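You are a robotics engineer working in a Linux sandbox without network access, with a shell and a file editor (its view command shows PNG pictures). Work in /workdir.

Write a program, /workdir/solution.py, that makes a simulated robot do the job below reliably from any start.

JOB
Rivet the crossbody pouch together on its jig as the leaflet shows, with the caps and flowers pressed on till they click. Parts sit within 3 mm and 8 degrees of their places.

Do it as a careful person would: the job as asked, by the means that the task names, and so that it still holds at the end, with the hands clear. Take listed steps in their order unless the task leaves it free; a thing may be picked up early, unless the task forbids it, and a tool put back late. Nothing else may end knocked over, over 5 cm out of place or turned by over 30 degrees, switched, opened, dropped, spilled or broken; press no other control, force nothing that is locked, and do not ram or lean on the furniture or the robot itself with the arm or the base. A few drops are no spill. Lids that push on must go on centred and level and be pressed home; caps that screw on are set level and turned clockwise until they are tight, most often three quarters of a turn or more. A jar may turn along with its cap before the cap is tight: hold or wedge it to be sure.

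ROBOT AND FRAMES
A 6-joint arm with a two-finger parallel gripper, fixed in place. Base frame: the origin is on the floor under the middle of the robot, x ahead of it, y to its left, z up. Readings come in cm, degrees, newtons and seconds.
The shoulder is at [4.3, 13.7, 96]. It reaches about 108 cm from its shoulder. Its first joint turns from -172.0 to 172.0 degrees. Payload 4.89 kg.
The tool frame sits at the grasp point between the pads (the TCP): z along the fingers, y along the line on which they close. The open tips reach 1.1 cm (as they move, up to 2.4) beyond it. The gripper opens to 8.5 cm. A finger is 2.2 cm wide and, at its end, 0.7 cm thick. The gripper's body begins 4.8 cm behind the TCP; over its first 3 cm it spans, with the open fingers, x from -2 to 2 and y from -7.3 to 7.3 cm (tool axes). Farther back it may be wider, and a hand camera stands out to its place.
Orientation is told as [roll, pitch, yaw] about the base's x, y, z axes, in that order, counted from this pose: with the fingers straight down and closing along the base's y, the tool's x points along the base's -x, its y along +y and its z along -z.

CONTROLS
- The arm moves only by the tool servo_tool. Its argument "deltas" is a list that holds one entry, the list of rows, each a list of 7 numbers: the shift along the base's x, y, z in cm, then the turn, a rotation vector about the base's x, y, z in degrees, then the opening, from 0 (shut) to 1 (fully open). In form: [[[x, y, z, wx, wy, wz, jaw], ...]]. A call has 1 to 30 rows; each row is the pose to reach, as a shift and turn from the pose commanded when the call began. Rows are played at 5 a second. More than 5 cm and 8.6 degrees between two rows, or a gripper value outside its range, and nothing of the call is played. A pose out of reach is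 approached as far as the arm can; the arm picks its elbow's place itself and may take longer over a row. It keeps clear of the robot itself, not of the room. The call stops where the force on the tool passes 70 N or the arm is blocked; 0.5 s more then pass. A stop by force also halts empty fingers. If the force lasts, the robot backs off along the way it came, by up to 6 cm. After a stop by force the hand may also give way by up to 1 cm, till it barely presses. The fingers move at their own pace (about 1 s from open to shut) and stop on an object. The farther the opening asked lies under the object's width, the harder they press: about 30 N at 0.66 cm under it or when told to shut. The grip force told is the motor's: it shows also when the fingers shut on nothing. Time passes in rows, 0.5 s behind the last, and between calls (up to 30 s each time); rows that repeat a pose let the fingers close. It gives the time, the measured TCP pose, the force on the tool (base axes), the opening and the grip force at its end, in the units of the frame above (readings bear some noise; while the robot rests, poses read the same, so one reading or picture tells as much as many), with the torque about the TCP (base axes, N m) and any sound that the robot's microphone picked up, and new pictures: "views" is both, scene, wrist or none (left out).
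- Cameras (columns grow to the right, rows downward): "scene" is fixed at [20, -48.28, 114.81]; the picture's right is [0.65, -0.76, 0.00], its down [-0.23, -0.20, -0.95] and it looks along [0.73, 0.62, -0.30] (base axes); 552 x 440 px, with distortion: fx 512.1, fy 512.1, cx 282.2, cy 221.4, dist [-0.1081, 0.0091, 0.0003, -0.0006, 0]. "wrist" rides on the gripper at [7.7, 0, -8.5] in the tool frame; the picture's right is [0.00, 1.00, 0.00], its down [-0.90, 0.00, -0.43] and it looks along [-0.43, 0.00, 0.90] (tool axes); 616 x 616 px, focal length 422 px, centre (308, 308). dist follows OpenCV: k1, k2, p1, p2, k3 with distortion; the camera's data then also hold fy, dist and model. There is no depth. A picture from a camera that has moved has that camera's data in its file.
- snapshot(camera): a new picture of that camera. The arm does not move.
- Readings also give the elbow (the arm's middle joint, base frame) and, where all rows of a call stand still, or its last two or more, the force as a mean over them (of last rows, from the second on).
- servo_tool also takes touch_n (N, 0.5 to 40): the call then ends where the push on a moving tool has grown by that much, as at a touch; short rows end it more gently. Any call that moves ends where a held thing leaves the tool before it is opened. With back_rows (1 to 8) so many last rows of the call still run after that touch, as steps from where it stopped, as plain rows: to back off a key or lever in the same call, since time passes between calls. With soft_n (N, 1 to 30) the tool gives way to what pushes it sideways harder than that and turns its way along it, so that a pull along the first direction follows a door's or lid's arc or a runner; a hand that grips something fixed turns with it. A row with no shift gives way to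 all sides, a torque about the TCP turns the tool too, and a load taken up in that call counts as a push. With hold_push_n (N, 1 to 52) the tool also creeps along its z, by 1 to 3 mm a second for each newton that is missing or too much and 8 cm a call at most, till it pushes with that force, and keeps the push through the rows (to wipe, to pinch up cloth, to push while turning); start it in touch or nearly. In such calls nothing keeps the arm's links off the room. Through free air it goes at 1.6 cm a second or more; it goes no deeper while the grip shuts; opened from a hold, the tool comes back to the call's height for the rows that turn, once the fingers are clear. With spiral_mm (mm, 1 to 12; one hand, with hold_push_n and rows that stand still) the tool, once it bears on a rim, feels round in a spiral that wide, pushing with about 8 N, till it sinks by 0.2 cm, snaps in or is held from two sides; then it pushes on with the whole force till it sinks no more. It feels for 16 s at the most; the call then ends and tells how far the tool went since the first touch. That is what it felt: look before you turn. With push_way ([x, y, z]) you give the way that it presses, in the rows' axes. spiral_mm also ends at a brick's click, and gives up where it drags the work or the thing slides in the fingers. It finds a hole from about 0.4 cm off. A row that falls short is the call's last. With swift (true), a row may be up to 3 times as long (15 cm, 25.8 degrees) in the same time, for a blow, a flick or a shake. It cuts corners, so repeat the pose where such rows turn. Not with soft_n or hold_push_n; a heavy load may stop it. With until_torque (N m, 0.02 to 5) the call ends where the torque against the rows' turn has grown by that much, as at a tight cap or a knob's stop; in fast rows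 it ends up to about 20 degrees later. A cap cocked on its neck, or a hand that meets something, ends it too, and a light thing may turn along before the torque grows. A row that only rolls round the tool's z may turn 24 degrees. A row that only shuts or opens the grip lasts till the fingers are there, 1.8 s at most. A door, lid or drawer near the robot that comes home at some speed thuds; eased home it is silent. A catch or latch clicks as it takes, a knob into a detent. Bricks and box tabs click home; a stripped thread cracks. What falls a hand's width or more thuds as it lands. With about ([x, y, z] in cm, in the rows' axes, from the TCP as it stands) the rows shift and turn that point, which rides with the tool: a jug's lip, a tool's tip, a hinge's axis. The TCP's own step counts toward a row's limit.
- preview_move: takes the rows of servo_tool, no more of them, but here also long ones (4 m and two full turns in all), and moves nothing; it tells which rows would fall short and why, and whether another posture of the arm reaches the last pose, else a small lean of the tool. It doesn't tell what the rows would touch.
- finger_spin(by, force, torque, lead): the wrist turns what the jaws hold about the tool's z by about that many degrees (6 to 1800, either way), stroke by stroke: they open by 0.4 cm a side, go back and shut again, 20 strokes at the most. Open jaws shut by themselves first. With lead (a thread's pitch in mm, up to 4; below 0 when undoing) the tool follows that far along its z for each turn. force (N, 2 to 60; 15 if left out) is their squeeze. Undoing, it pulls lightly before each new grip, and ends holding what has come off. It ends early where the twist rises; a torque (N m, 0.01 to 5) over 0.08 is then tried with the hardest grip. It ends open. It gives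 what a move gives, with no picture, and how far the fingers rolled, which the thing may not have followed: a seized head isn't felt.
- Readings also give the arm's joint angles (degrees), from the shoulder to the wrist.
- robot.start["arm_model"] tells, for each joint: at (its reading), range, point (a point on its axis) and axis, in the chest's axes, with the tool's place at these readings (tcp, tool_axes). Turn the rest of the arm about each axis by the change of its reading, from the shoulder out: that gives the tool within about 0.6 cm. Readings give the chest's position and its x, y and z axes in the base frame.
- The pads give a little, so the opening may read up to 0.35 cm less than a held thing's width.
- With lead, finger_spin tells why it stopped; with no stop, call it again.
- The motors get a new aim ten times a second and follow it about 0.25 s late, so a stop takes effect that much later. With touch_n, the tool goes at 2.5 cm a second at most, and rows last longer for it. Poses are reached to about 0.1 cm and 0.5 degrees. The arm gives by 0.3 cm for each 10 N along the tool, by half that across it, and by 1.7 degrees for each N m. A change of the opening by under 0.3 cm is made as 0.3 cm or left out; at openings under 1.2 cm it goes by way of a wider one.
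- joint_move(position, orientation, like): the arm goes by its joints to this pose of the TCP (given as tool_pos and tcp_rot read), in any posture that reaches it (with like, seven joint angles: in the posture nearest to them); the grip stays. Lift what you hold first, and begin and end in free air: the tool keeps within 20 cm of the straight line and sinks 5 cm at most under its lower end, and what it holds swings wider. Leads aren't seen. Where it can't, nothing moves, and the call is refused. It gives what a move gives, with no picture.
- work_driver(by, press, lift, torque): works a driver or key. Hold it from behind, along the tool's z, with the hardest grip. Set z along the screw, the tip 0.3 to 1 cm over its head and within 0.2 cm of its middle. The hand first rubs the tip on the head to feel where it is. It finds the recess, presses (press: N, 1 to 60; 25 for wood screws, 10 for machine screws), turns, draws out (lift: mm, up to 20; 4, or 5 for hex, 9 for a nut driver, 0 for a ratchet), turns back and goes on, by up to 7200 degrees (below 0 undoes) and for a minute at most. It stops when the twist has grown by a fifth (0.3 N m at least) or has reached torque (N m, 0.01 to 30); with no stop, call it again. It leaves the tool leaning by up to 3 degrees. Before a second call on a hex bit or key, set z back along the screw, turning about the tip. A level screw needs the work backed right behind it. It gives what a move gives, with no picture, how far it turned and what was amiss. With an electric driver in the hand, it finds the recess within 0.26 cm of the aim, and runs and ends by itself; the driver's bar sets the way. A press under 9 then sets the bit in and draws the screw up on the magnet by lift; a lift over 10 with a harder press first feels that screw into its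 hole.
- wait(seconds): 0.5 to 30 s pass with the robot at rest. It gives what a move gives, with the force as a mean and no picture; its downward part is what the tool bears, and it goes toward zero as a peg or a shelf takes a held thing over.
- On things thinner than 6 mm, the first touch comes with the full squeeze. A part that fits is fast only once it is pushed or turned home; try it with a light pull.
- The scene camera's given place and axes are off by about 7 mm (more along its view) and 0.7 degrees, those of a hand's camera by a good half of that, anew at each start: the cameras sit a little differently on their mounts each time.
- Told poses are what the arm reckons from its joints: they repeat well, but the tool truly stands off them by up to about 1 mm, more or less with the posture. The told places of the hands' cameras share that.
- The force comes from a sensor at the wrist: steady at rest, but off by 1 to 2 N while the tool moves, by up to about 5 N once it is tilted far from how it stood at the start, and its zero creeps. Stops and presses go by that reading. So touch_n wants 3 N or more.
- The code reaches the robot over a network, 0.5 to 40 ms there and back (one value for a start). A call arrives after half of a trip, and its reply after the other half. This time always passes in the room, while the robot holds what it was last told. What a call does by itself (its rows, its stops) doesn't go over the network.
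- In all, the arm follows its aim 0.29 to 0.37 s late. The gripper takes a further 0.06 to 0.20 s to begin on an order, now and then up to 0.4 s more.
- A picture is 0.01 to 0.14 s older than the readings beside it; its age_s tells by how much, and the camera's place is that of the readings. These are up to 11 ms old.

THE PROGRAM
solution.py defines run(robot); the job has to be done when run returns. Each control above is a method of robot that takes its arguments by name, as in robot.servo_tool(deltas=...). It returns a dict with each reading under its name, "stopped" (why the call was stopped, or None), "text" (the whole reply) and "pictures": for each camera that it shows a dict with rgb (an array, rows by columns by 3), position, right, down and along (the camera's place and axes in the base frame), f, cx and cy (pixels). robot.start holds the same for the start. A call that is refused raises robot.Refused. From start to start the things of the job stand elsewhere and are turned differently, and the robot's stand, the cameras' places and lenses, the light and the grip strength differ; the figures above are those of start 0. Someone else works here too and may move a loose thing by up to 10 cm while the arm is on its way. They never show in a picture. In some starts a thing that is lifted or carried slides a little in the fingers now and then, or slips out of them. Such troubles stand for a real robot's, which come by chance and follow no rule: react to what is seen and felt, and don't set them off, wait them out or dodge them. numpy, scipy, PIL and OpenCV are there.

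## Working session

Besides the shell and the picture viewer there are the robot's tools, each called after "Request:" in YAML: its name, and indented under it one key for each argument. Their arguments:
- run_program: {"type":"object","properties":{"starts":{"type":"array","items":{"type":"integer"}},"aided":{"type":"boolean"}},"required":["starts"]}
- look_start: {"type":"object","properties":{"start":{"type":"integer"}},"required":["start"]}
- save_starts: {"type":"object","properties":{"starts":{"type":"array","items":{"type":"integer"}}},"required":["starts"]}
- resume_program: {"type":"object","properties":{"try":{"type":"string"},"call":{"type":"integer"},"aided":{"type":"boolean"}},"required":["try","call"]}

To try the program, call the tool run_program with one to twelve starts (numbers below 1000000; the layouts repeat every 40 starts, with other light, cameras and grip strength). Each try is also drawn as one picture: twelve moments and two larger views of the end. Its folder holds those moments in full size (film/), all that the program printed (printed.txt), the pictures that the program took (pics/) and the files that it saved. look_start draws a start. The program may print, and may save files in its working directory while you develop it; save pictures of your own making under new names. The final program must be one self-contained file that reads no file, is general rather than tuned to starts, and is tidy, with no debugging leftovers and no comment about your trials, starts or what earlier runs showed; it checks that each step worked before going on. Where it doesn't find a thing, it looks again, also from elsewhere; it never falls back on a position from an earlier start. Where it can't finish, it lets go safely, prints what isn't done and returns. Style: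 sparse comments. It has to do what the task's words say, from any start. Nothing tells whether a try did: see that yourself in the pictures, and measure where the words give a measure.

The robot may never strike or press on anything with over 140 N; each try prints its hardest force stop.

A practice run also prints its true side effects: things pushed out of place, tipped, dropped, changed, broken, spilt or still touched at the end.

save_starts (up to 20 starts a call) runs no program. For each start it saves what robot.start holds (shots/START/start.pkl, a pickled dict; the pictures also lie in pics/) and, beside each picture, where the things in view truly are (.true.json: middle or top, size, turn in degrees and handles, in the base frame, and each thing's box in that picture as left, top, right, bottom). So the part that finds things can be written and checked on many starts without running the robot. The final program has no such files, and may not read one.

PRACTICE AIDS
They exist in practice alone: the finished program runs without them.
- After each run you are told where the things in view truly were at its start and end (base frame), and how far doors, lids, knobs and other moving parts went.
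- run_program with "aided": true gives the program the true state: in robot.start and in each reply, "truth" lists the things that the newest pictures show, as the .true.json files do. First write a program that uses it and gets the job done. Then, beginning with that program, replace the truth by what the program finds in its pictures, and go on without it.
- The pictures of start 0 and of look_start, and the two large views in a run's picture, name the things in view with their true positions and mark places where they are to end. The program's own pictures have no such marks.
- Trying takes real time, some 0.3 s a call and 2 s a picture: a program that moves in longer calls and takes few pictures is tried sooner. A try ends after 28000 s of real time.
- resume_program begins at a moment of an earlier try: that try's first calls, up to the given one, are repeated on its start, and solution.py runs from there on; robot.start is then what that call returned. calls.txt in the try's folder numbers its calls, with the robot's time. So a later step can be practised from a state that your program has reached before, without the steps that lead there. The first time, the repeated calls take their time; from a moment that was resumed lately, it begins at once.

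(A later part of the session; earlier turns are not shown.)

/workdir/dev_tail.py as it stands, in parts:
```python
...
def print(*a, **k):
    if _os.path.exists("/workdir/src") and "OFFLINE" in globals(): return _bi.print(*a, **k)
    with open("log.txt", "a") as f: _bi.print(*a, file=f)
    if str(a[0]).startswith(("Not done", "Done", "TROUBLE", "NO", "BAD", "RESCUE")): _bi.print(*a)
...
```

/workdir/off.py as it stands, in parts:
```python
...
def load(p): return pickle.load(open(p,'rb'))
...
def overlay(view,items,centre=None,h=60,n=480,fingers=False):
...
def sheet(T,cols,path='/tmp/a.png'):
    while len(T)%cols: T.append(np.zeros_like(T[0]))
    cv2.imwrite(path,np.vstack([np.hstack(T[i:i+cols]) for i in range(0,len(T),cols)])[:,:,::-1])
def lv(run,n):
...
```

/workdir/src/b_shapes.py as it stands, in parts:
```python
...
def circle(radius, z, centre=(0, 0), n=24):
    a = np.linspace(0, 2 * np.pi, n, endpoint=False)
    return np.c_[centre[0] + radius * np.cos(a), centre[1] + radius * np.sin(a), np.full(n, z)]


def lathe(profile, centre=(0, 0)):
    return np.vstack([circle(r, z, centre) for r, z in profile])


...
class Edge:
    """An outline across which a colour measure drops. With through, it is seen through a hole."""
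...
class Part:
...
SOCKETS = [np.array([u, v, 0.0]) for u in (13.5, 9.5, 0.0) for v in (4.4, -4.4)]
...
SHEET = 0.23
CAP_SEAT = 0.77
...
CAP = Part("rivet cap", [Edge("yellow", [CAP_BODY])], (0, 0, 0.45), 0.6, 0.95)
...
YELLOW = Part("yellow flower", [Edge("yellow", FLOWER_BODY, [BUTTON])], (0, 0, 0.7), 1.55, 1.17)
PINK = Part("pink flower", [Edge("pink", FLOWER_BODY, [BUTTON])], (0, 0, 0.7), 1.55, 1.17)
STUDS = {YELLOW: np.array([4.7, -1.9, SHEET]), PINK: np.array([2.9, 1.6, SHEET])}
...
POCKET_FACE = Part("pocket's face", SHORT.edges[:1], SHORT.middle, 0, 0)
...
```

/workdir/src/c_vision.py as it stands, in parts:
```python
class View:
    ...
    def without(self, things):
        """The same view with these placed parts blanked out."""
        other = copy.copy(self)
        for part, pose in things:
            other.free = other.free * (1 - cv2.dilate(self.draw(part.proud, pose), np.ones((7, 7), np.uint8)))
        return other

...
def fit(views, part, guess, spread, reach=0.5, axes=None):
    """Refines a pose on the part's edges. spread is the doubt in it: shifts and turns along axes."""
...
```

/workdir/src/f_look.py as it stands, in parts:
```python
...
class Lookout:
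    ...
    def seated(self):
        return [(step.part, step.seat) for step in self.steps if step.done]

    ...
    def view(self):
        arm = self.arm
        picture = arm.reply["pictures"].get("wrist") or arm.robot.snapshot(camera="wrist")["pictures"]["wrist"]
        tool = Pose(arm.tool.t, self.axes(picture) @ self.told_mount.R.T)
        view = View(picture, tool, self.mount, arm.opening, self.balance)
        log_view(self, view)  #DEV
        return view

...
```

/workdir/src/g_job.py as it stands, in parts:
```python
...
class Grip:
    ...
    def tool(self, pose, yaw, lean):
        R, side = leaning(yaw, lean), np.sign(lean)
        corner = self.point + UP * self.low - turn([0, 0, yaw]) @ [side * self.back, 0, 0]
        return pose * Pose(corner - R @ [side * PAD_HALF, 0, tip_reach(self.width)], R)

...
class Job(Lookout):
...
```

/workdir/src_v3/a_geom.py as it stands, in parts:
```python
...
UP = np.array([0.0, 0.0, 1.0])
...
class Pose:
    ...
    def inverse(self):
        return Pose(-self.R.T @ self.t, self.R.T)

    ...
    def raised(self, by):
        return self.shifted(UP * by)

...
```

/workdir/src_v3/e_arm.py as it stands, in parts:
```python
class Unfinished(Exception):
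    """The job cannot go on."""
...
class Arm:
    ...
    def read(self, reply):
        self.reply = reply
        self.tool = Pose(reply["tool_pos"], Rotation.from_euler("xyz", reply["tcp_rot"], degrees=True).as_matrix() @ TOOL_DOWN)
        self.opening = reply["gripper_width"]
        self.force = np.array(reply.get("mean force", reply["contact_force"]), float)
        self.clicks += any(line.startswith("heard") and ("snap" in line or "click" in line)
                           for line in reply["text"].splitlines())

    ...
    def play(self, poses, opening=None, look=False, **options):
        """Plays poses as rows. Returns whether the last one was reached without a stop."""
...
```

View /tmp/a.png

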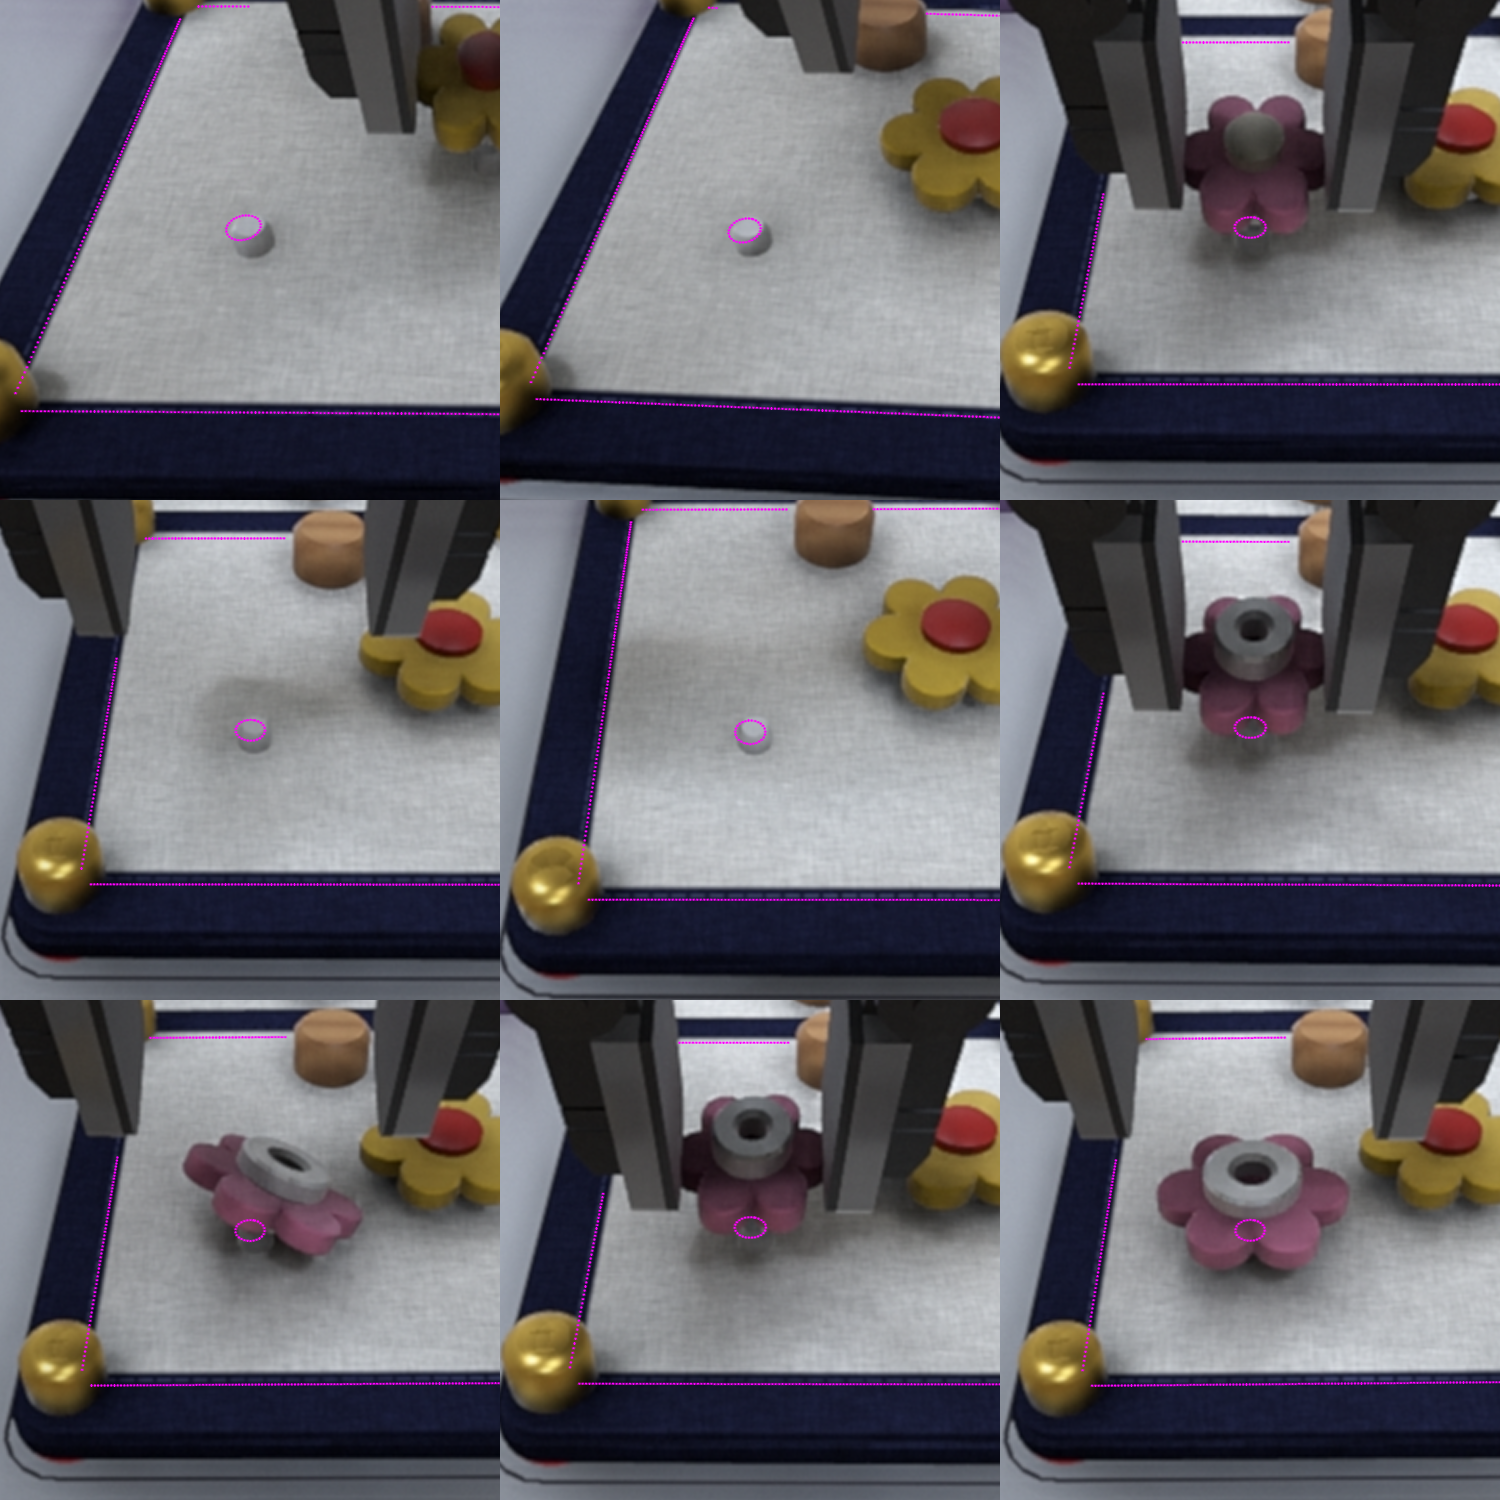

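```bash
cd /workdir && for f in runs/02[2-6]_*/log.txt; do awk -v f=$f '/^hand.*flower/{h=$3" "$0} /^mark.*pocket/{m=$0; sub(/.* d /,"",m); sub(/\].*/,"]",m); getline; p=$0; sub(/.*probe \[0. 0. 0.\]/,"",p); getline; a=$0; if (a ~ /^after/) {sub(/.* d /,"",a)}; split(h,x," "); print substr(f,6,11), x[1], m, "|", p, "|", a}' $f; done | cut -c1-220 | head -70
```

```text
022_start2/ yellow [0.16 0.02 0.01] |  [-0.01 -0.    0.68] [0.01 0.01 0.35] [-0.01 -0.09 -0.18] [-1.8  0.6  5.2] | [ 0.05  0.03 -0.02] [-0.15  0.72 -1.05] [0.99] [193]
022_start2/ pink [0.22 0.05 0.  ] |  [0.04 0.   0.7 ] [0.01 0.   0.36] [ 0.07 -0.15  0.32] [-2.   0.3  4.1] | [-0.03 -0.01  0.01] [-0.13  0.5   0.91] [1.] [191]
022_start5/ yellow [0.12 0.03 0.01] |  [0.01 0.01 0.7 ] [0.03 0.01 0.36] [-0.09  0.04 -0.13] [-0.8  0.   3.9] | [ 0.09  0.04 -0.03] [-0.02  0.51  0.13] [0.99] [191]
022_start5/ pink [0.22 0.02 0.01] |  [0.01 0.03 0.69] [-0.03  0.02  0.35] [-0.05 -0.12 -0.24] [-1.9  0.1  5.5] | [-0.06  0.03  0.02] [-0.16  0.63  0.87] [0.98] [192]
022_start6/ yellow [0.11 0.02 0.  ] |  [-0.01  0.01  0.72] [-0.02  0.    0.36] [-0.08 -0.09  0.09] [-0.4  0.   4.9] | [ 0.07 -0.   -0.01] [-0.03  0.5   0.29] [1.] [198]
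022_start6/ pink [ 0.19 -0.    0.  ] |  [ 0.01 -0.05  0.71] [ 0.02 -0.04  0.33] [ 0.12 -0.05  0.16] [-1.1  0.1  3.9] | [-0.03 -0.07  0.01] [-0.2   0.54 -0.52] [0.98] [199]
023_start0/ yellow [0.13 0.05 0.  ] |  [-0.03 -0.01  0.7 ] [ 0.01 -0.05  0.36] [ 0.11 -0.15 -0.15] [-1.9  0.1  3.4] | [ 0.04 -0.06  0.01] [-0.03  0.45  0.27] [0.99] [184]
023_start0/ pink [ 0.21 -0.    0.  ] |  [-0.03 -0.02  0.66] [-0.03 -0.01  0.36] [0.05 0.22 0.1 ] [-1.   0.1  3.8] | [-0.06 -0.01  0.01] [-0.02  0.39  0.05] [1.] [184]
023_start22 yellow [ 0.09 -0.05  0.  ] |  [ 0.04 -0.01  0.68] [ 0.04 -0.01  0.35] [-0.03 -0.08 -0.02] [-0.1  0.7  5.3] | [ 0.08  0.01 -0.03] [-0.18  0.56  0.21] [0.99] [191]
023_start22 pink [ 0.16 -0.08  0.  ] |  [-0.02 -0.04  0.72] [-0.01  0.    0.36] [0.16 0.15 0.13] [-0.5  0.4  3.7] | [-0.01  0.02 -0.01] [-0.16  0.68  0.69] [0.99] [191]
023_start3/ yellow [ 0.08 -0.   -0.  ] |  [ 0.04 -0.01  0.67] [ 0.03 -0.02  0.36] [-0.21 -0.22 -0.08] [-1.7 -0.7  5.3] | [ 0.1   0.02 -0.04] [-0.2   0.36 -0.28] [0.99] [191]
023_start3/ pink [ 0.21 -0.03  0.  ] |  [ 0.05 -0.03  0.71] [ 0.06 -0.04  0.38] [ 0.04  0.03 -0.13] [-1.4 -0.4  5.4] | [-0.07 -0.02 -0.02] [-0.18  0.44 -2.35] [0.99] [191]
023_start9/ yellow [0.07 0.08 0.  ] |  [-0.01 -0.03  0.71] [-0.01 -0.02  0.32] [-0.04 -0.01  0.13] [-1.7 -1.3  3.6] | [ 0.01 -0.02 -0.02] [0.03 0.75 0.15] [0.99] [194]
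023_start9/ pink [0.13 0.05 0.  ] |  [-0.02 -0.01  0.67] [-0.01 -0.04  0.33] [-0.17 -0.24 -0.19] [-1.6 -1.9  3.2] | [ 0.03 -0.05  0.01] [-0.14  0.77 -1.35] [0.99] [196]
024_start44 yellow [ 0.13 -0.    0.  ] |  [0.02 0.01 0.74] [0.01 0.   0.33] [ 0.02 -0.1   0.29] [0.1 1.1 4. ] | [ 0.1   0.   -0.02] [-0.28  0.82  0.78] [0.97] [182]
024_start44 pink [ 0.16 -0.03  0.  ] |  [0.03 0.02 0.74] [0.02 0.02 0.37] [-0.01 -0.09  0.04] [-1.3  0.7  5.6] | [0.01 0.03 0.01] [-0.23  0.72  0.44] [0.99] [184]
024_start47 yellow [ 0.12 -0.    0.  ] |  [0.02 0.02 0.67] [-0.03  0.    0.35] [-0.13 -0.17  0.07] [-0.1  0.1  5.8] | [ 0.08  0.   -0.03] [ 0.03  0.32 -0.09] [0.99] [182]
024_start47 pink [ 0.22 -0.04  0.  ] |  [-0.01  0.03  0.71] [-0.    0.03  0.3 ] [-0.15  0.11  0.  ] [-0.6  0.4  4.1] | [-0.07  0.03  0.01] [-0.03  0.8  -1.19] [0.99] [184]
024_start48 yellow [ 0.11 -0.01  0.  ] |  [ 0.03 -0.    0.7 ] [ 0.02 -0.    0.36] [-0.13 -0.02  0.12] [-0.9 -0.8  5.5] | [ 0.09 -0.01 -0.04] [-0.28  0.36  0.09] [0.99] [182]
024_start48 pink [ 0.16 -0.07 -0.  ] |  [0.   0.01 0.7 ] [-0.01  0.02  0.35] [-0.12 -0.29 -0.27] [-0.8 -0.3  5.4] | [-0.01  0.   -0.02] [-0.11  0.38  0.42] [1.] [182]
024_start50 yellow [ 0.08 -0.03  0.01] |    ! 446.6 ['stopped in row 2: the held thing left the tool; the commanded pose is now the measured one'] [ 0.2 -0.4 -0.4] | TROUBLE yellow flower the part left the fingers v66 [ 
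024_start51 yellow [0.08 0.01 0.  ] |  [0.   0.01 0.67] [0.   0.02 0.34] [-0.3  -0.32  0.27] [-0.5  0.8  5.6] | [ 0.08  0.03 -0.03] [-0.23  0.53  0.11] [0.99] [192]
024_start51 pink [ 0.16 -0.01  0.  ] |  [0.03 0.   0.68] [0.03 0.01 0.35] [-0.03  0.25 -0.23] [-0.2  0.9  3.9] | [0.03 0.   0.01] [-0.12  0.78 -0.75] [0.99] [191]
024_start54 yellow [ 0.06 -0.01  0.  ] |  [ 0.04 -0.02  0.69] [0.03 0.   0.33] [ 0.21 -0.11 -0.14] [-1.7 -0.4  4.7] | [ 0.11 -0.01 -0.04] [-0.24  0.5  -1.05] [0.96] [177]
024_start54 pink [ 0.22 -0.03  0.01] |  [0.03 0.   0.69] [ 0.04 -0.01  0.46] [-0.01 -0.32  0.09] [-1.2 -0.3  6.4] | [-0.02  0.01 -0.02] [-0.36  0.82 -9.11] [0.98] [180]
024_start54 pink [ 0.19 -0.15  0.  ] |  [-0.    0.02  0.69] [-0.03  0.05  0.39] [ 0.24  0.06 -0.13] [-2.6 -0.4  5.8] | [-0.01  0.02  0.01] [ -0.24   0.85 -10.07] [1.] [179]
024_start54 pink [0.07 0.   0.  ] |  [-0.02 -0.01  0.69] [-0.03 -0.02  0.35] [-0.22 -0.03 -0.09] [-1.9 -0.7  5. ] | [ 0.05 -0.01 -0.01] [-0.08  0.64 -0.05] [0.98] [179]
024_start55 yellow [ 0.1  -0.03  0.01] |  [0.01 0.01 0.67] [0.   0.   0.32] [ 0.1  -0.18  0.06] [ 0.  -0.5  3.7] | [ 0.03  0.02 -0.01] [-0.12  0.63 -0.37] [1.] [199]
024_start55 pink [ 0.14 -0.06  0.01] |  [-0.02 -0.01  0.67] [-0.01  0.02  0.35] [-0.18 -0.23 -0.07] [-0.3 -1.3  3.7] | [ 0.01 -0.03  0.02] [-0.25  0.56 -0.05] [1.] [200]
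024_start57 yellow [0.08 0.07 0.  ] |  [-0.04 -0.    0.74] [-0.02 -0.02  0.36] [ 0.05 -0.13  0.25] [-0.3 -1.1  3.4] | [ 0.04 -0.01 -0.03] [-0.13  0.7   1.04] [0.98] [193]
024_start57 pink [0.13 0.04 0.01] |  [-0.01 -0.04  0.63] [ 0.02 -0.    0.34] [ 0.15 -0.05 -0.04] [-0.5 -1.   4.1] | [ 0.04 -0.04  0.  ] [-0.24  0.79 -0.05] [0.99] [192]
024_start58 yellow [0.1  0.04 0.  ] |  [ 0.03 -0.02  0.69] [ 0.04 -0.03  0.4 ] [0.16 0.06 0.  ] [-2.7 -1.2  6.2] | [ 0.08 -0.04  0.01] [-0.08  0.36 -0.09] [0.97] [197]
024_start58 pink [ 0.18 -0.    0.  ] |  [ 0.05 -0.03  0.66] [ 0.02 -0.03  0.37] [0.3  0.15 0.22] [-2.8 -0.5  6.2] | [-0.04 -0.01  0.02] [-0.03  0.64  0.31] [0.98] [200]
024_start59 yellow [0.07 0.05 0.  ] |  [ 0.01 -0.01  0.68] [0.02 0.   0.35] [-0.01 -0.31  0.09] [-1.   0.3  4.7] | [ 0.09  0.   -0.01] [-0.21  0.6  -0.15] [0.99] [193]
024_start59 pink [ 0.2   0.04 -0.  ] |  [-0.02 -0.02  0.72] [-0.01 -0.01  0.36] [-0.01 -0.27 -0.18] [-1.9  0.6  4.7] | [-0.02 -0.01  0.01] [-0.2   0.67 -0.82] [1.] [193]
025_start56 yellow [0.05 0.04 0.  ] | NOTE yellow flower (2.13, 18.2) 2.13 [-0.   0.8 -2.7] [-0.09 -0.02  0.04] | note v69 [('yfl', 10.6, -24.4)] odd []
025_start56 pink [0.08 0.01 0.  ] | NOTE pink flower (2.13, 18.5) 2.13 [ 0.1  0.6 -0.3] [-0.04 -0.01  0.03] | note v75 [('pfl', 10.6, -18.4)] odd []
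025_start56 yellow [0.05 0.03 0.  ] | NOTE yellow flower (2.13, 18.1) 2.13 [-0.1  0.8  0.1] [-0.02 -0.01  0.03] | note v81 [('yfl', 10.6, -24.4)] odd []
025_start56 pink [0.11 0.01 0.01] | NOTE pink flower (2.08, 19.9) 2.08 [-0.1  0.6  0.2] [-0.02 -0.01  0.02] | note v87 [('pfl', 10.6, -18.4)] odd []
025_start56 yellow [0.06 0.04 0.  ] | NOTE yellow flower (2.08, 19.9) 2.08 [-0.1  0.6  0.1] [-0.04 -0.01  0.03] | note v93 [('yfl', 10.6, -24.4)] odd []
025_start56 pink [0.09 0.   0.  ] | NOTE pink flower (2.08, 19.3) 2.08 [-0.   0.5  0.1] [-0.02 -0.01  0.03] | note v99 [('pfl', 10.5, -18.4)] odd []
025_start56 yellow [0.06 0.02 0.  ] | NOTE yellow flower (2.08, 19.9) 2.08 [-0.   0.7  0. ] [-0.06 -0.01  0.04] | note v105 [('yfl', 10.6, -24.4)] odd []
025_start56 pink [0.06 0.02 0.  ] | NOTE pink flower (2.08, 19.8) 2.08 [ 0.   0.5 -0. ] [-0.05 -0.01  0.03] | note v111 [('pfl', 10.5, -18.4)] odd []
025_start56 yellow [0.08 0.03 0.  ] | NOTE yellow flower (2.08, 18.7) 2.08 [ 0.   0.6 -0. ] [-0.05 -0.01  0.03] | note v117 [('yfl', 10.5, -24.4)] odd []
026_start50 yellow [ 0.14 -0.07  0.01] |  [-0.02  0.03  0.71] [-0.02  0.02  0.32] [-0.07 -0.11  0.12] [-0.5 -0.5  3.1] | [ 0.05  0.02 -0.06] [0.01 0.59 5.05] [0.98] [183]
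026_start50 pink [ 0.21 -0.07  0.  ] |  [ 0.03 -0.01  0.69] [ 0.05 -0.02  0.44] [-0.19 -0.14 -0.06] [-0.8  0.   4.9] | [0. 0. 0.] [0. 0. 0.] [0.] [187]
026_start50 pink [ 0.23 -0.12  0.  ] |  [ 0.04 -0.02  0.7 ] [ 0.07 -0.03  0.36] [-0.08 -0.1   0.05] [-0.3  0.2  3.5] | [-0.11  0.15  0.03] [ 1.27 -1.11 -0.07] [0.07] [189]
026_start50 pink [ 0.19 -0.11 -0.  ] |  [-0.01  0.03  0.67] [0.02 0.01 0.37] [ 0.25 -0.02 -0.12] [-0.9 -0.2  4.9] | [0.2  0.05 0.1 ] [0.05 0.11 0.25] [0.92] [182]
026_start50 pink [ 0.18 -0.1   0.  ] |  [-0.01  0.02  0.74] [-0.    0.    0.38] [-0.03 -0.05 -0.22] [-0.2 -0.2  4.5] | [0.16 0.01 0.09] [ 0.01  0.11 -0.75] [0.93] [183]
026_start50 pink [ 0.18 -0.11  0.  ] |  [-0.01 -0.02  0.68] [0.04 0.01 0.39] [ 0.06 -0.03 -0.07] [-0.3  0.4  4.8] | [ 0.18 -0.04  0.09] [ 0.07  0.24 -2.72] [0.91] [183]
026_start50 pink [ 0.13 -0.08 -0.  ] |  [ 0.01 -0.05  0.72] [ 0.04 -0.01  0.4 ] [ 0.07 -0.13  0.02] [-0.2  0.6  4.9] | [ 0.16 -0.07  0.1 ] [-0.03  0.12 -3.21] [0.91] [186]
026_start50 pink [ 0.11 -0.08  0.  ] |  [ 0.04 -0.02  0.68] [ 0.05 -0.01  0.38] [ 0.01 -0.05  0.22] [-1.  -0.4  5.8] | [0.15 0.05 0.08] [-0.1   0.16  2.82] [0.91] [185]
026_start50 pink [ 0.08 -0.08  0.  ] |  [ 0.03 -0.02  0.75] [ 0.03 -0.01  0.37] [ 0.14 -0.23 -0.12] [-0.4  0.1  5.4] | [ 0.16 -0.02  0.11] [ 0.16  0.21 -0.25] [0.91] [182]
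026_start53 yellow [ 0.13 -0.05  0.  ] |  [ 0.03 -0.01  0.69] [0.03 0.01 0.35] [ 0.24 -0.24 -0.16] [-2.  -0.6  2.8] | [ 0.07 -0.   -0.03] [ 0.    0.62 -0.55] [0.98] [197]
026_start53 pink [ 0.19 -0.06  0.  ] |  [ 0.01 -0.04  0.74] [-0.03 -0.04  0.33] [ 0.19  0.1  -0.02] [-2.  -0.6  3.8] | [-0.05 -0.01  0.01] [-0.16  0.54 -0.42] [0.99] [198]
026_start54 yellow [ 0.12 -0.01  0.01] |  [-0.02  0.03  0.67] [-0.    0.03  0.35] [ 0.13 -0.12 -0.05] [-1.2  0.4  5.6] | [ 0.08  0.04 -0.06] [-0.09  0.34 -0.62] [0.98] [177]
026_start54 pink [0.22 0.01 0.01] |  [-0.02 -0.01  0.68] [-0.03  0.01  0.33] [ 0.05 -0.23 -0.09] [-2.   0.4  4.2] | [-0.03 -0.    0.  ] [-0.37  0.86 -1.04] [0.99] [175]
026_start56 yellow [0.09 0.05 0.  ] |  [-0.    0.    0.69] [0.02 0.   0.36] [-0.1   0.01 -0.34] [-0.9  1.6  3.6] | [ 0.1   0.03 -0.05] [-0.01  0.48  0.64] [0.98] [181]
026_start56 pink [0.21 0.04 0.  ] |  [-0.01 -0.03  0.7 ] [-0.03 -0.05  0.32] [ 0.12 -0.18  0.2 ] [-1.   1.4  3.5] | [-0.01 -0.04 -0.04] [-0.19  0.45 -0.03] [0.98] [182]
026_start60 yellow [0.11 0.06 0.  ] |  [-0.01 -0.01  0.72] [-0.02 -0.03  0.36] [-0.07 -0.01  0.19] [-0.8  1.3  6.1] | [ 0.06 -0.03 -0.02] [ 0.03  0.37 -0.14] [0.98] [186]
026_start60 pink [0.25 0.03 0.  ] |  [-0.01 -0.03  0.72] [-0.03 -0.03  0.3 ] [-0.15 -0.03 -0.23] [-0.4  0.4  5. ] | [-0.03  0.01 -0.02] [-0.35  0.44  1.98] [0.99] [185]
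026_start61 yellow [ 0.18 -0.02  0.01] |  [ 0.01 -0.02  0.7 ] [-0.   -0.    0.34] [ 0.02  0.02 -0.19] [-0.5  0.8  4.3] | [ 0.07  0.01 -0.07] [-0.17  1.12  0.51] [0.97] [176]
026_start61 pink [ 0.21 -0.03  0.01] |  [-0.01  0.02  0.65] [-0.02  0.04  0.34] [-0.14 -0.17  0.25] [-4.5  0.8  5.7] | [-0.03  0.03 -0.03] [-0.54  0.96 -0.15] [0.92] [177]
026_start63 yellow [ 0.14 -0.02  0.  ] |  [ 0.01 -0.04  0.76] [ 0.03 -0.08  0.34] [-0.06 -0.21  0.05] [-1.8 -0.7  5.4] | [ 0.1  -0.05 -0.02] [-0.01  0.51 -0.12] [0.99] [187]
026_start63 pink [ 0.2  -0.13  0.  ] |  [-0.02  0.    0.69] [-0.    0.01  0.35] [-0.    0.24  0.11] [-2.3 -0.7  4.4] | [-0.02  0.03  0.  ] [-0.    0.61 -0.28] [0.99] [190]
026_start64 yellow [0.14 0.01 0.01] |  [ 0.02 -0.03  0.67] [ 0.   -0.02  0.32] [-0.08 -0.19  0.18] [-0.7 -0.1  4.9] | [ 0.08 -0.03 -0.07] [-0.01  0.36 -0.71] [0.99] [179]
026_start64 pink [ 0.24 -0.06  0.01] |  [0.02 0.03 0.71] [-0.03  0.03  0.33] [-0.04 -0.2  -0.08] [-1.8  0.4  5. ] | [ 0.    0.01 -0.03] [-0.34  0.7  -2.57] [0.98] [185]
```

```bash
cd /workdir && cat build.py dev_tail.py ed.py; sed -n 208,222p runs/026_start50/calls.txt | cut -c1-260; ls; ls runs | tail -5
```

```text
import glob,sys,base64
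src=''.join(open(f).read() for f in sorted(glob.glob('/workdir/src/*.py')))
if 'final' in sys.argv:
    src=''.join(l for l in src.splitlines(True) if '#DEV' not in l).replace(" if 'RESUME' not in globals() else resume_job(robot)","")
else:
    src+=open('/workdir/dev_tail.py').read()
    for a in sys.argv[1:]:
        if ':' in a:
            r,c=a.split(':'); f=glob.glob(f'/workdir/runs/{r}*/state{int(c):03d}.pkl')[0]
            src+='RESUME = %r\n'%base64.b64encode(open(f,'rb').read())
        else: src+=open(a).read()
compile(src,'s','exec'); open('/workdir/solution.py','w').write(src)


import pickle as _pk, os as _os
np.set_printoptions(precision=2, suppress=True, linewidth=200)
_n = [0]
import builtins as _bi
def print(*a, **k):
    if _os.path.exists("/workdir/src") and "OFFLINE" in globals(): return _bi.print(*a, **k)
    with open("log.txt", "a") as f: _bi.print(*a, file=f)
    if str(a[0]).startswith(("Not done", "Done", "TROUBLE", "NO", "BAD", "RESCUE")): _bi.print(*a)
_calls = [0]
def log_view(job, view):
    _n[0] += 1
    pic = {k: v for k, v in view.picture.items() if k != "rgb"}
    ok, png = cv2.imencode(".png", np.asarray(view.picture["rgb"]))
    _pk.dump(dict(pic=pic, png=png, tool=(view.tool.t, view.tool.R), mount=(job.mount.t, job.mount.R), opening=view.opening,
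                  balance=job.balance, jig=job.jig and (job.jig.t, job.jig.R), seated=[(p.name, q.t, q.R) for p, q in job.seated],
                  state=_flat({k: v for k, v in vars(job).items() if k != "arm"})), open(f"v{_n[0]:03d}.pkl", "wb"))
def log_call(arm, pose):
    r = arm.reply
    extra = [l for l in r["text"].split("\n") if not l.startswith(("time", "tool_pos", "tcp_rot", "contact_f", "mean f", "moment", "gripper_w", "grasp_f", "joint a", "elbow", "joints allow", "chest", "pictures"))]
    if extra:
        print("   !", r["time"], [e[:110] for e in extra], arm.force)
def log_fit(tag, f, ref):
    print(f"{tag} v{_n[0]} {f.part.name}", f.pose.t, "d", f.pose(f.part.centre) - ref(f.part.centre), turn_of(f.pose.R @ ref.R.T), f.shares[:3], f.counts[:3])


import base64 as _b64, io as _io
_KEEP = {p.name: p for p in (POST, CAP, TAB, YELLOW, PINK, BACK, TALL, SHORT, RING, POST_TIP, POCKET_FACE)}
def _flat(o):
    if isinstance(o, Part): return ("@part", o.name)
    if isinstance(o, (Pose, Fit)) or type(o).__name__ in ("Arm", "Step", "Grip"): return ("@obj", type(o).__name__, {k: _flat(v) for k, v in vars(o).items() if k not in ("robot", "reply")})
    if isinstance(o, View): return None
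    if isinstance(o, dict): return ("@dict", [(_flat(k), _flat(v)) for k, v in o.items()])
    if isinstance(o, (list, tuple)): return ("@" + type(o).__name__, [_flat(v) for v in o])
    return o
def _rich(o):
    if not isinstance(o, tuple): return o
    if o[0] == "@part": return _KEEP[o[1]]
    if o[0] == "@obj":
        c = globals()[o[1]]; x = c.__new__(c); x.__dict__.update({k: _rich(v) for k, v in o[2].items()}); return x
    if o[0] == "@dict": return {_rich(k): _rich(v) for k, v in o[1]}
    return (list if o[0] == "@list" else tuple)(_rich(v) for v in o[1])
class _Counting:
    def __init__(self, robot): self._r = robot
    def __getattr__(self, k):
        f = getattr(self._r, k)
        if k in ("start", "Refused"): return f
        def g(**kw):
            _calls[0] += 1
            return f(**kw)
        return g
def log_state(job):
    _pk.dump(dict(state=_flat(vars(job)), calls=_calls[0], n=_n[0]), open(f"state{_calls[0]:03d}.pkl", "wb"))
    print(f"== step {len(job.seated)} call {_calls[0]} t {job.arm.reply['time']}")
def resume_job(robot):
    d = _pk.loads(_b64.b64decode(RESUME)); job = Job.__new__(Job); job.__dict__.update(_rich(d["state"]))
    Job.locate_jig = lambda self: None; job.arm.robot = robot; job.arm.read(robot.start); _calls[0] = d["calls"]; _n[0] = d["n"]
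    return job
_run = run
def run(robot):
    _run(_Counting(robot))
def sub(p,a,b):
    s=open(p).read(); assert s.count(a)==1,(p,a,s.count(a)); open(p,'w').write(s.replace(a,b))
def cut(p,a,b,new):
    s=open(p).read(); i=s.index(a); j=s.index(b,i) if b else len(s); open(p,'w').write(s[:i]+new+s[j:])
A,B,C,D,E_,F,G=['/workdir/src/'+n for n in ('a_geom.py','b_shapes.py','c_vision.py','d_find.py','e_arm.py','f_look.py','g_job.py')]
208 435.4 s servo_tool
209 437.5 s servo_tool
210 439.0 s servo_tool
211 440.4 s servo_tool
212 444.3 s servo_tool
213 447.7 s servo_tool
214 450.1 s servo_tool
215 452.6 s servo_tool
216 454.1 s servo_tool
217 457.4 s servo_tool
218 459.2 s servo_tool
219 460.9 s servo_tool
220 462.8 s servo_tool
221 464.5 s servo_tool
222 466.9 s servo_tool
an0.py
an1.py
an2.py
an3.py
an4.py
an5.py
an6.py
build.py
chk.py
dev_tail.py
ed.py
exall.py
lib0.py
lib1.py
mc.py
mont.py
off.py
pics
reach.py
runs
shots
solution.py
src
src_v1
src_v2
src_v3
st.py
start0
t1.py
tools_list.py
026_start56
026_start60
026_start61
026_start63
026_start64
```

```bash
cd /workdir && cat > x1.py <<'EOF'


_lg = Job.let_go
def _let_go(self):
    arm = self.arm
    if self.load[0] in STUDS:
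        arm.read(arm.robot.wait(seconds=0.5)); self.view()
        print("NOTE before release", arm.tool.t, arm.aim.t, arm.force, arm.opening, arm.reply["grasp_force"], arm.reply["moment"])
        arm.held_width = None
        arm.play([arm.aim] * 3, 3.45, look=True); self.view()
        print("NOTE after release", arm.tool.t, arm.force, arm.opening, arm.reply["text"][-200:])
        raise Unfinished("test")
    _lg(self)
Job.let_go = _let_go
EOF
python build.py 026_start50:211 x1.py
```

```text
(no output)
```

Request:
resume_program:
  try: "026_start50"
  call: 211

```text
start 50: the program ran to its end; ended at 468 s after 14 calls; force stops 0; side effects: none; picture: runs/027_start50/film.png
truly, at the start (base frame, cm): rivet post middle [79.9, -9.0, 76.3], turned -92.0 degrees; rivet post middle [79.7, -13.2, 76.3], turned -92.0 degrees; rivet post middle [79.6, -17.4, 76.3], turned -92.0 degrees; rivet post middle [84.1, -9.1, 76.3], turned -92.0 degrees; rivet post middle [83.9, -13.3, 76.3], turned -92.0 degrees; rivet post middle [83.8, -17.5, 76.3], turned -92.0 degrees; back panel middle [87.9, 44.7, 76.2], turned -91.0 degrees; tall pocket middle [87.2, 30.7, 76.2], turned -91.0 degrees; short pocket middle [90.9, -28.7, 76.2], turned -92.0 degrees; strap tab middle [80.4, -24.4, 76.0], turned -92.0 degrees; strap tab middle [80.2, -31.4, 76.0], turned -92.0 degrees; rivet cap middle [88.3, -9.3, 76.0], turned -92.0 degrees; rivet cap middle [88.1, -13.5, 76.0], turned -92.0 degrees; rivet cap middle [88.0, -17.7, 76.0], turned -92.0 degrees; rivet cap middle [92.5, -9.4, 76.0], turned -92.0 degrees; rivet cap middle [92.3, -13.6, 76.0], turned -92.0 degrees
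truly, at the end (base frame, cm): back panel middle [94.1, 6.5, 77.1], turned -90.0 degrees; tall pocket middle [92.2, 6.5, 77.3], turned -90.0 degrees; short pocket middle [90.2, 6.4, 77.6], turned -90.0 degrees; strap tab middle [98.7, 13.1, 77.5], turned 91.0 degrees; strap tab middle [98.9, -0.1, 77.5], turned -91.0 degrees; rivet cap middle [98.8, 2.1, 77.7], turned -115.0 degrees; rivet cap middle [94.8, 2.1, 77.7], turned -92.0 degrees; rivet cap middle [85.3, 10.8, 77.7], turned -93.0 degrees; rivet cap middle [98.8, 10.9, 77.7], turned -112.0 degrees; rivet cap middle [94.8, 10.9, 77.7], turned -93.0 degrees; rivet cap middle [85.3, 2.1, 77.7], turned -92.0 degrees; felt flower middle [88.3, 8.0, 77.9], turned -91.0 degrees; felt flower middle [90.1, 4.5, 77.8], turned -85.0 degrees; rivet jig middle [94.0, 6.5, 76.1], turned -90.0 degrees; crossbody pouch leaflet middle [118.5, 6.5, 88.3], turned -90.0 degrees; rivet tray middle [87.3, -21.0, 75.6], turned -92.0 degrees
NOTE before release [87.66  8.03 80.09] [87.72  8.03 79.9 ] [-1.3  -0.07  3.66] 2.15 13.6 [0.01, 0.04, 0.07]
NOTE after release [87.65  8.02 80.11] [ 0.18 -0.15 -0.02] 3.47 , 89.2, -3.2]
elbow: [38.4, -1.6, 123.5]
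joints allow a turn about the tool's z of: [170.0, -170.0]
chest position: [-0.01, -0.0, 96.01]
chest axes: [[1.0, 0.0, 0.0], [0.0, 1.0, 0.0], [0.0, 0.0, 1.0]]
Not done: pink flower (test).
```

```bash
cd /workdir && cat runs/027_start50/log.txt; cat > t1.py <<'EOF'
from off import *
T=[]
for r,n in (('026_start50',62),('027_start50',62),('027_start50',63),('027_start50',64)):
    v=lv(r,n); j=v.job.jig
    st=j.raised(2*SHEET)
    T.append(overlay(v,[([Edge('x',[circle(0.25,SHEET+0.5,STUDS[PINK][:2])])],st)],st(STUDS[PINK]+UP),80,600))
sheet(T,2)
EOF
python t1.py
```

```text
== step 18 call 211 t 440.4
note v60 [('pfl', 10.9, -16.8)] odd []
plan pink flower 0.9 18.0 0 -2 0.05
close v61 pink flower [ 96.06 -10.38  75.45] d [-0.07 -0.04  0.  ] [ 0.    0.   -0.34] [0.99] [185]
plan pink flower 0.9 18.0 0 -2 0.05
grip pink flower 2.15 14.0 [ 0.01 -0.03  0.02] [ 0.05 -0.06  0.33] 56.5
hand v62 pink flower [88.19  8.04 78.22] d [ 0.02 -0.03 -0.02] [0.03 0.58 0.29] [0.93] [125]
  twist 0.29203453729925855 0.761815604057828
mark v62 pocket's face [85.47  6.39 76.8 ] d [ 0.2  -0.08  0.01] [ 0.    0.   -0.22] [0.96] [340]
  probe [0. 0. 0.] [ 0.04 -0.    0.67] [-0.04 -0.    0.3 ] [-0.08 -0.32 -0.05] [-1.5 -0.1  3.4]
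NOTE before release [87.66  8.03 80.09] [87.72  8.03 79.9 ] [-1.3  -0.07  3.66] 2.15 13.6 [0.01, 0.04, 0.07]
NOTE after release [87.65  8.02 80.11] [ 0.18 -0.15 -0.02] 3.47 , 89.2, -3.2]
elbow: [38.4, -1.6, 123.5]
joints allow a turn about the tool's z of: [170.0, -170.0]
chest position: [-0.01, -0.0, 96.01]
chest axes: [[1.0, 0.0, 0.0], [0.0, 1.0, 0.0], [0.0, 0.0, 1.0]]
Not done: pink flower (test).
```

View /tmp/a.png

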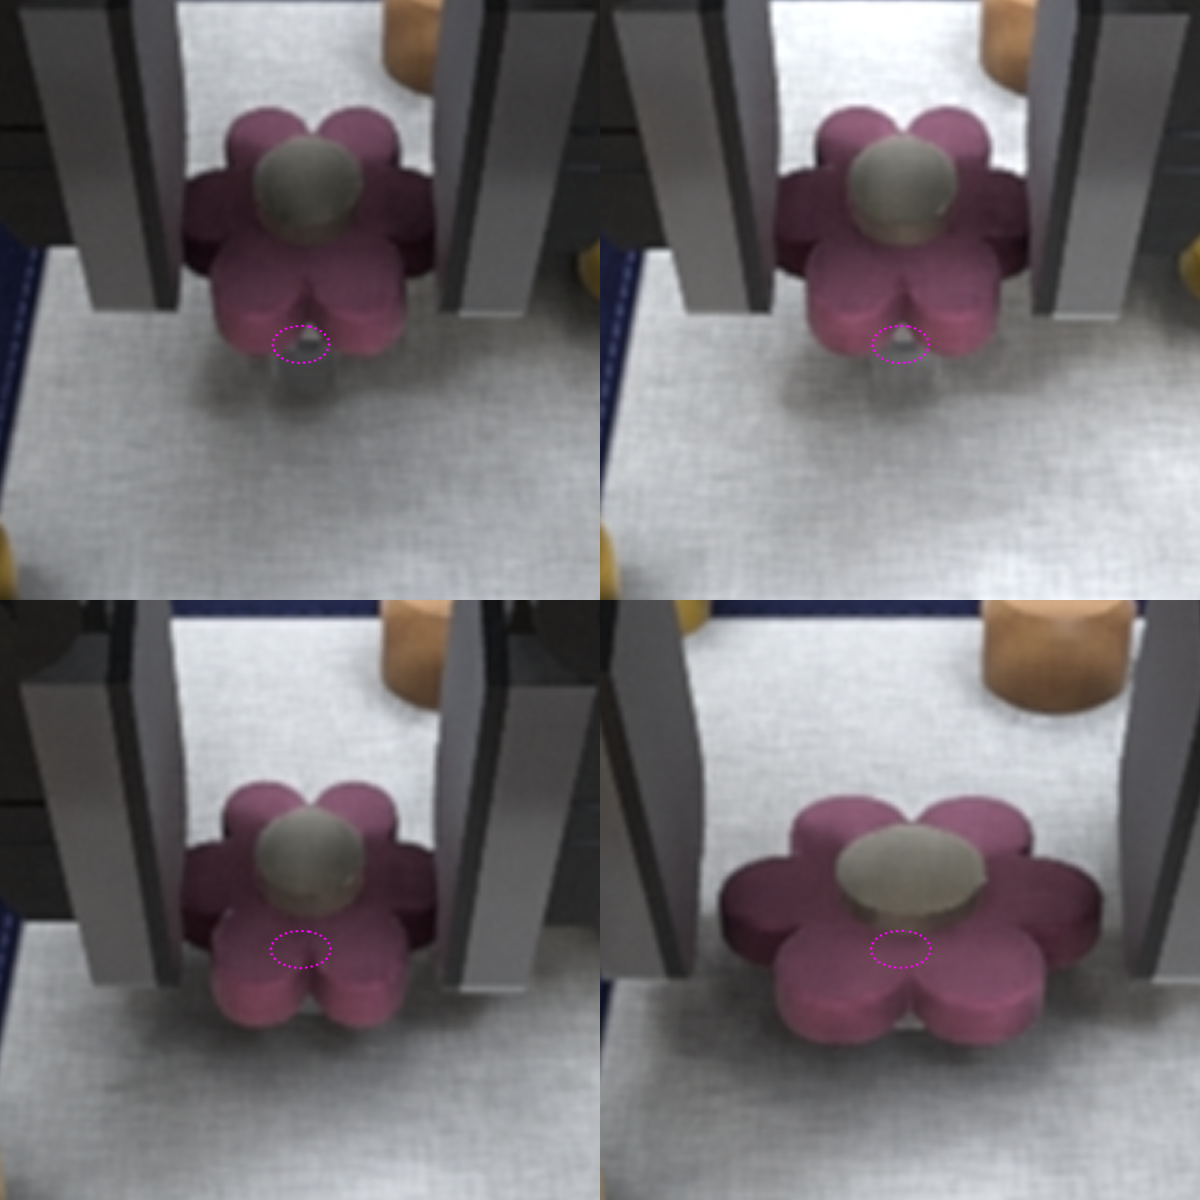

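```bash
cd /workdir && cat > t1.py <<'EOF'
from off import *
STUD=Part("stud",[Edge("-light",[lathe([(0.25,0),(0.25,0.2)])],[circle(0.28,0.3)])],(0,0,0.2),0.3,0.5)
for ns in ((74,75,76),(86,87,88),(93,94,95),(100,101,102)):
    vs=[lv('026_start50',n) for n in ns]; j=vs[0].job.jig; st=j.raised(2*SHEET)
    vv=[v.without(v.job.seated[9:]+[(PINK,st*Pose(STUDS[PINK]+UP*.4))]) for v in vs]
    f=fit(vv,POCKET_FACE,st,(0.3,0.3,0.3,0.3,0.3,1),0.3)
    print(ns,'face',(j.inverse()*f.pose).t,f.shares)
    f=fit(vs,YELLOW,st*Pose(STUDS[YELLOW]),(0.3,0.3,0.3,2,2,6),0.3)
    print('   yellow',(j.inverse()*f.pose).t,f.shares)
    for k in range(6):
        f=fit(vs,CAP,j*Pose(SOCKETS[k]+UP*CAP_SEAT),(0.3,0.3,0.3,1,1,.02),0.3)
        if f.counts[0]>60: print('   cap',(j.inverse()*f.pose).t,f.shares,f.counts)
for r,ns in (('026_start50',(58,59,62,63,64)),('026_start53',(58,59,61,62,63))):
  for n in ns:
    v=lv(r,n); j=v.job.jig; st=j.raised(2*SHEET)
    for dz in (0,0.06):
        f=fit(v.without(v.job.seated[9:]),POCKET_FACE,st.raised(dz),(0.15, 0.15, 0.01, 0.02, 0.02, 1),0.25)
        print(r,n,dz,(j.inverse()*f.pose).t,f.shares,f.counts)
EOF
python t1.py
```

```text
(74, 75, 76) face [ 0.136 -0.074  0.532] [0.947]
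   yellow [ 4.85  -1.983  0.768] [0.949]
   cap [13.611  4.412  0.742] [1.] [169]
   cap [13.592 -4.424  0.753] [1.] [148]
   cap [9.611 4.376 0.75 ] [0.958] [191]
   cap [ 9.588 -4.426  0.763] [0.97] [199]
   cap [0.067 4.336 0.824] [0.827] [254]
   cap [ 0.061 -4.399  0.789] [0.77] [265]
(86, 87, 88) face [ 0.121 -0.09   0.526] [0.917]
   yellow [ 4.818 -1.993  0.765] [0.94]
   cap [13.59   4.401  0.749] [0.982] [167]
   cap [13.569 -4.428  0.758] [0.973] [146]
   cap [9.584 4.368 0.749] [0.911] [190]
   cap [ 9.583 -4.433  0.76 ] [0.98] [198]
   cap [0.041 4.321 0.82 ] [0.696] [253]
   cap [ 0.065 -4.407  0.772] [0.758] [265]
(93, 94, 95) face [ 0.077 -0.071  0.574] [0.906]
   yellow [ 4.8   -1.976  0.801] [0.946]
   cap [13.576  4.396  0.783] [0.97] [166]
   cap [13.566 -4.422  0.783] [0.979] [146]
   cap [9.589 4.36  0.776] [0.947] [190]
   cap [ 9.579 -4.422  0.785] [0.934] [198]
   cap [0.059 4.324 0.867] [0.775] [253]
   cap [ 0.064 -4.392  0.82 ] [0.751] [265]
(100, 101, 102) face [ 0.109 -0.061  0.544] [0.854]
   yellow [ 4.797 -1.972  0.767] [0.904]
   cap [13.604  4.416  0.744] [0.945] [164]
   cap [13.603 -4.431  0.757] [0.959] [146]
   cap [9.603 4.375 0.738] [0.804] [189]
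   cap [ 9.604 -4.433  0.742] [0.853] [197]
   cap [0.05  4.341 0.815] [0.706] [252]
   cap [ 0.098 -4.398  0.805] [0.728] [265]
026_start50 58 0 [ 0.135 -0.05   0.467] [1.] [349]
026_start50 58 0.06 [ 0.087 -0.061  0.517] [1.] [346]
026_start50 59 0 [ 0.156 -0.029  0.466] [1.] [356]
026_start50 59 0.06 [ 0.111 -0.041  0.519] [1.] [352]
026_start50 62 0 [ 0.205 -0.051  0.465] [1.] [313]
026_start50 62 0.06 [ 0.149 -0.047  0.517] [1.] [312]
026_start50 63 0 [ 0.223 -0.075  0.462] [1.] [331]
026_start50 63 0.06 [ 0.17  -0.065  0.516] [1.] [330]
026_start50 64 0 [ 0.19  -0.08   0.465] [1.] [409]
026_start50 64 0.06 [ 0.147 -0.071  0.519] [1.] [405]
026_start53 58 0 [ 0.126 -0.051  0.46 ] [1.] [353]
026_start53 58 0.06 [ 0.082 -0.062  0.509] [1.] [352]
026_start53 59 0 [ 0.185 -0.054  0.459] [1.] [375]
026_start53 59 0.06 [ 0.143 -0.064  0.511] [1.] [366]
026_start53 61 0 [ 0.191 -0.055  0.462] [1.] [320]
026_start53 61 0.06 [ 0.133 -0.044  0.512] [1.] [317]
026_start53 62 0 [ 0.193 -0.095  0.462] [1.] [330]
026_start53 62 0.06 [ 0.141 -0.087  0.515] [1.] [327]
026_start53 63 0 [ 0.159 -0.074  0.459] [1.] [427]
026_start53 63 0.06 [ 0.141 -0.074  0.517] [1.] [425]
```

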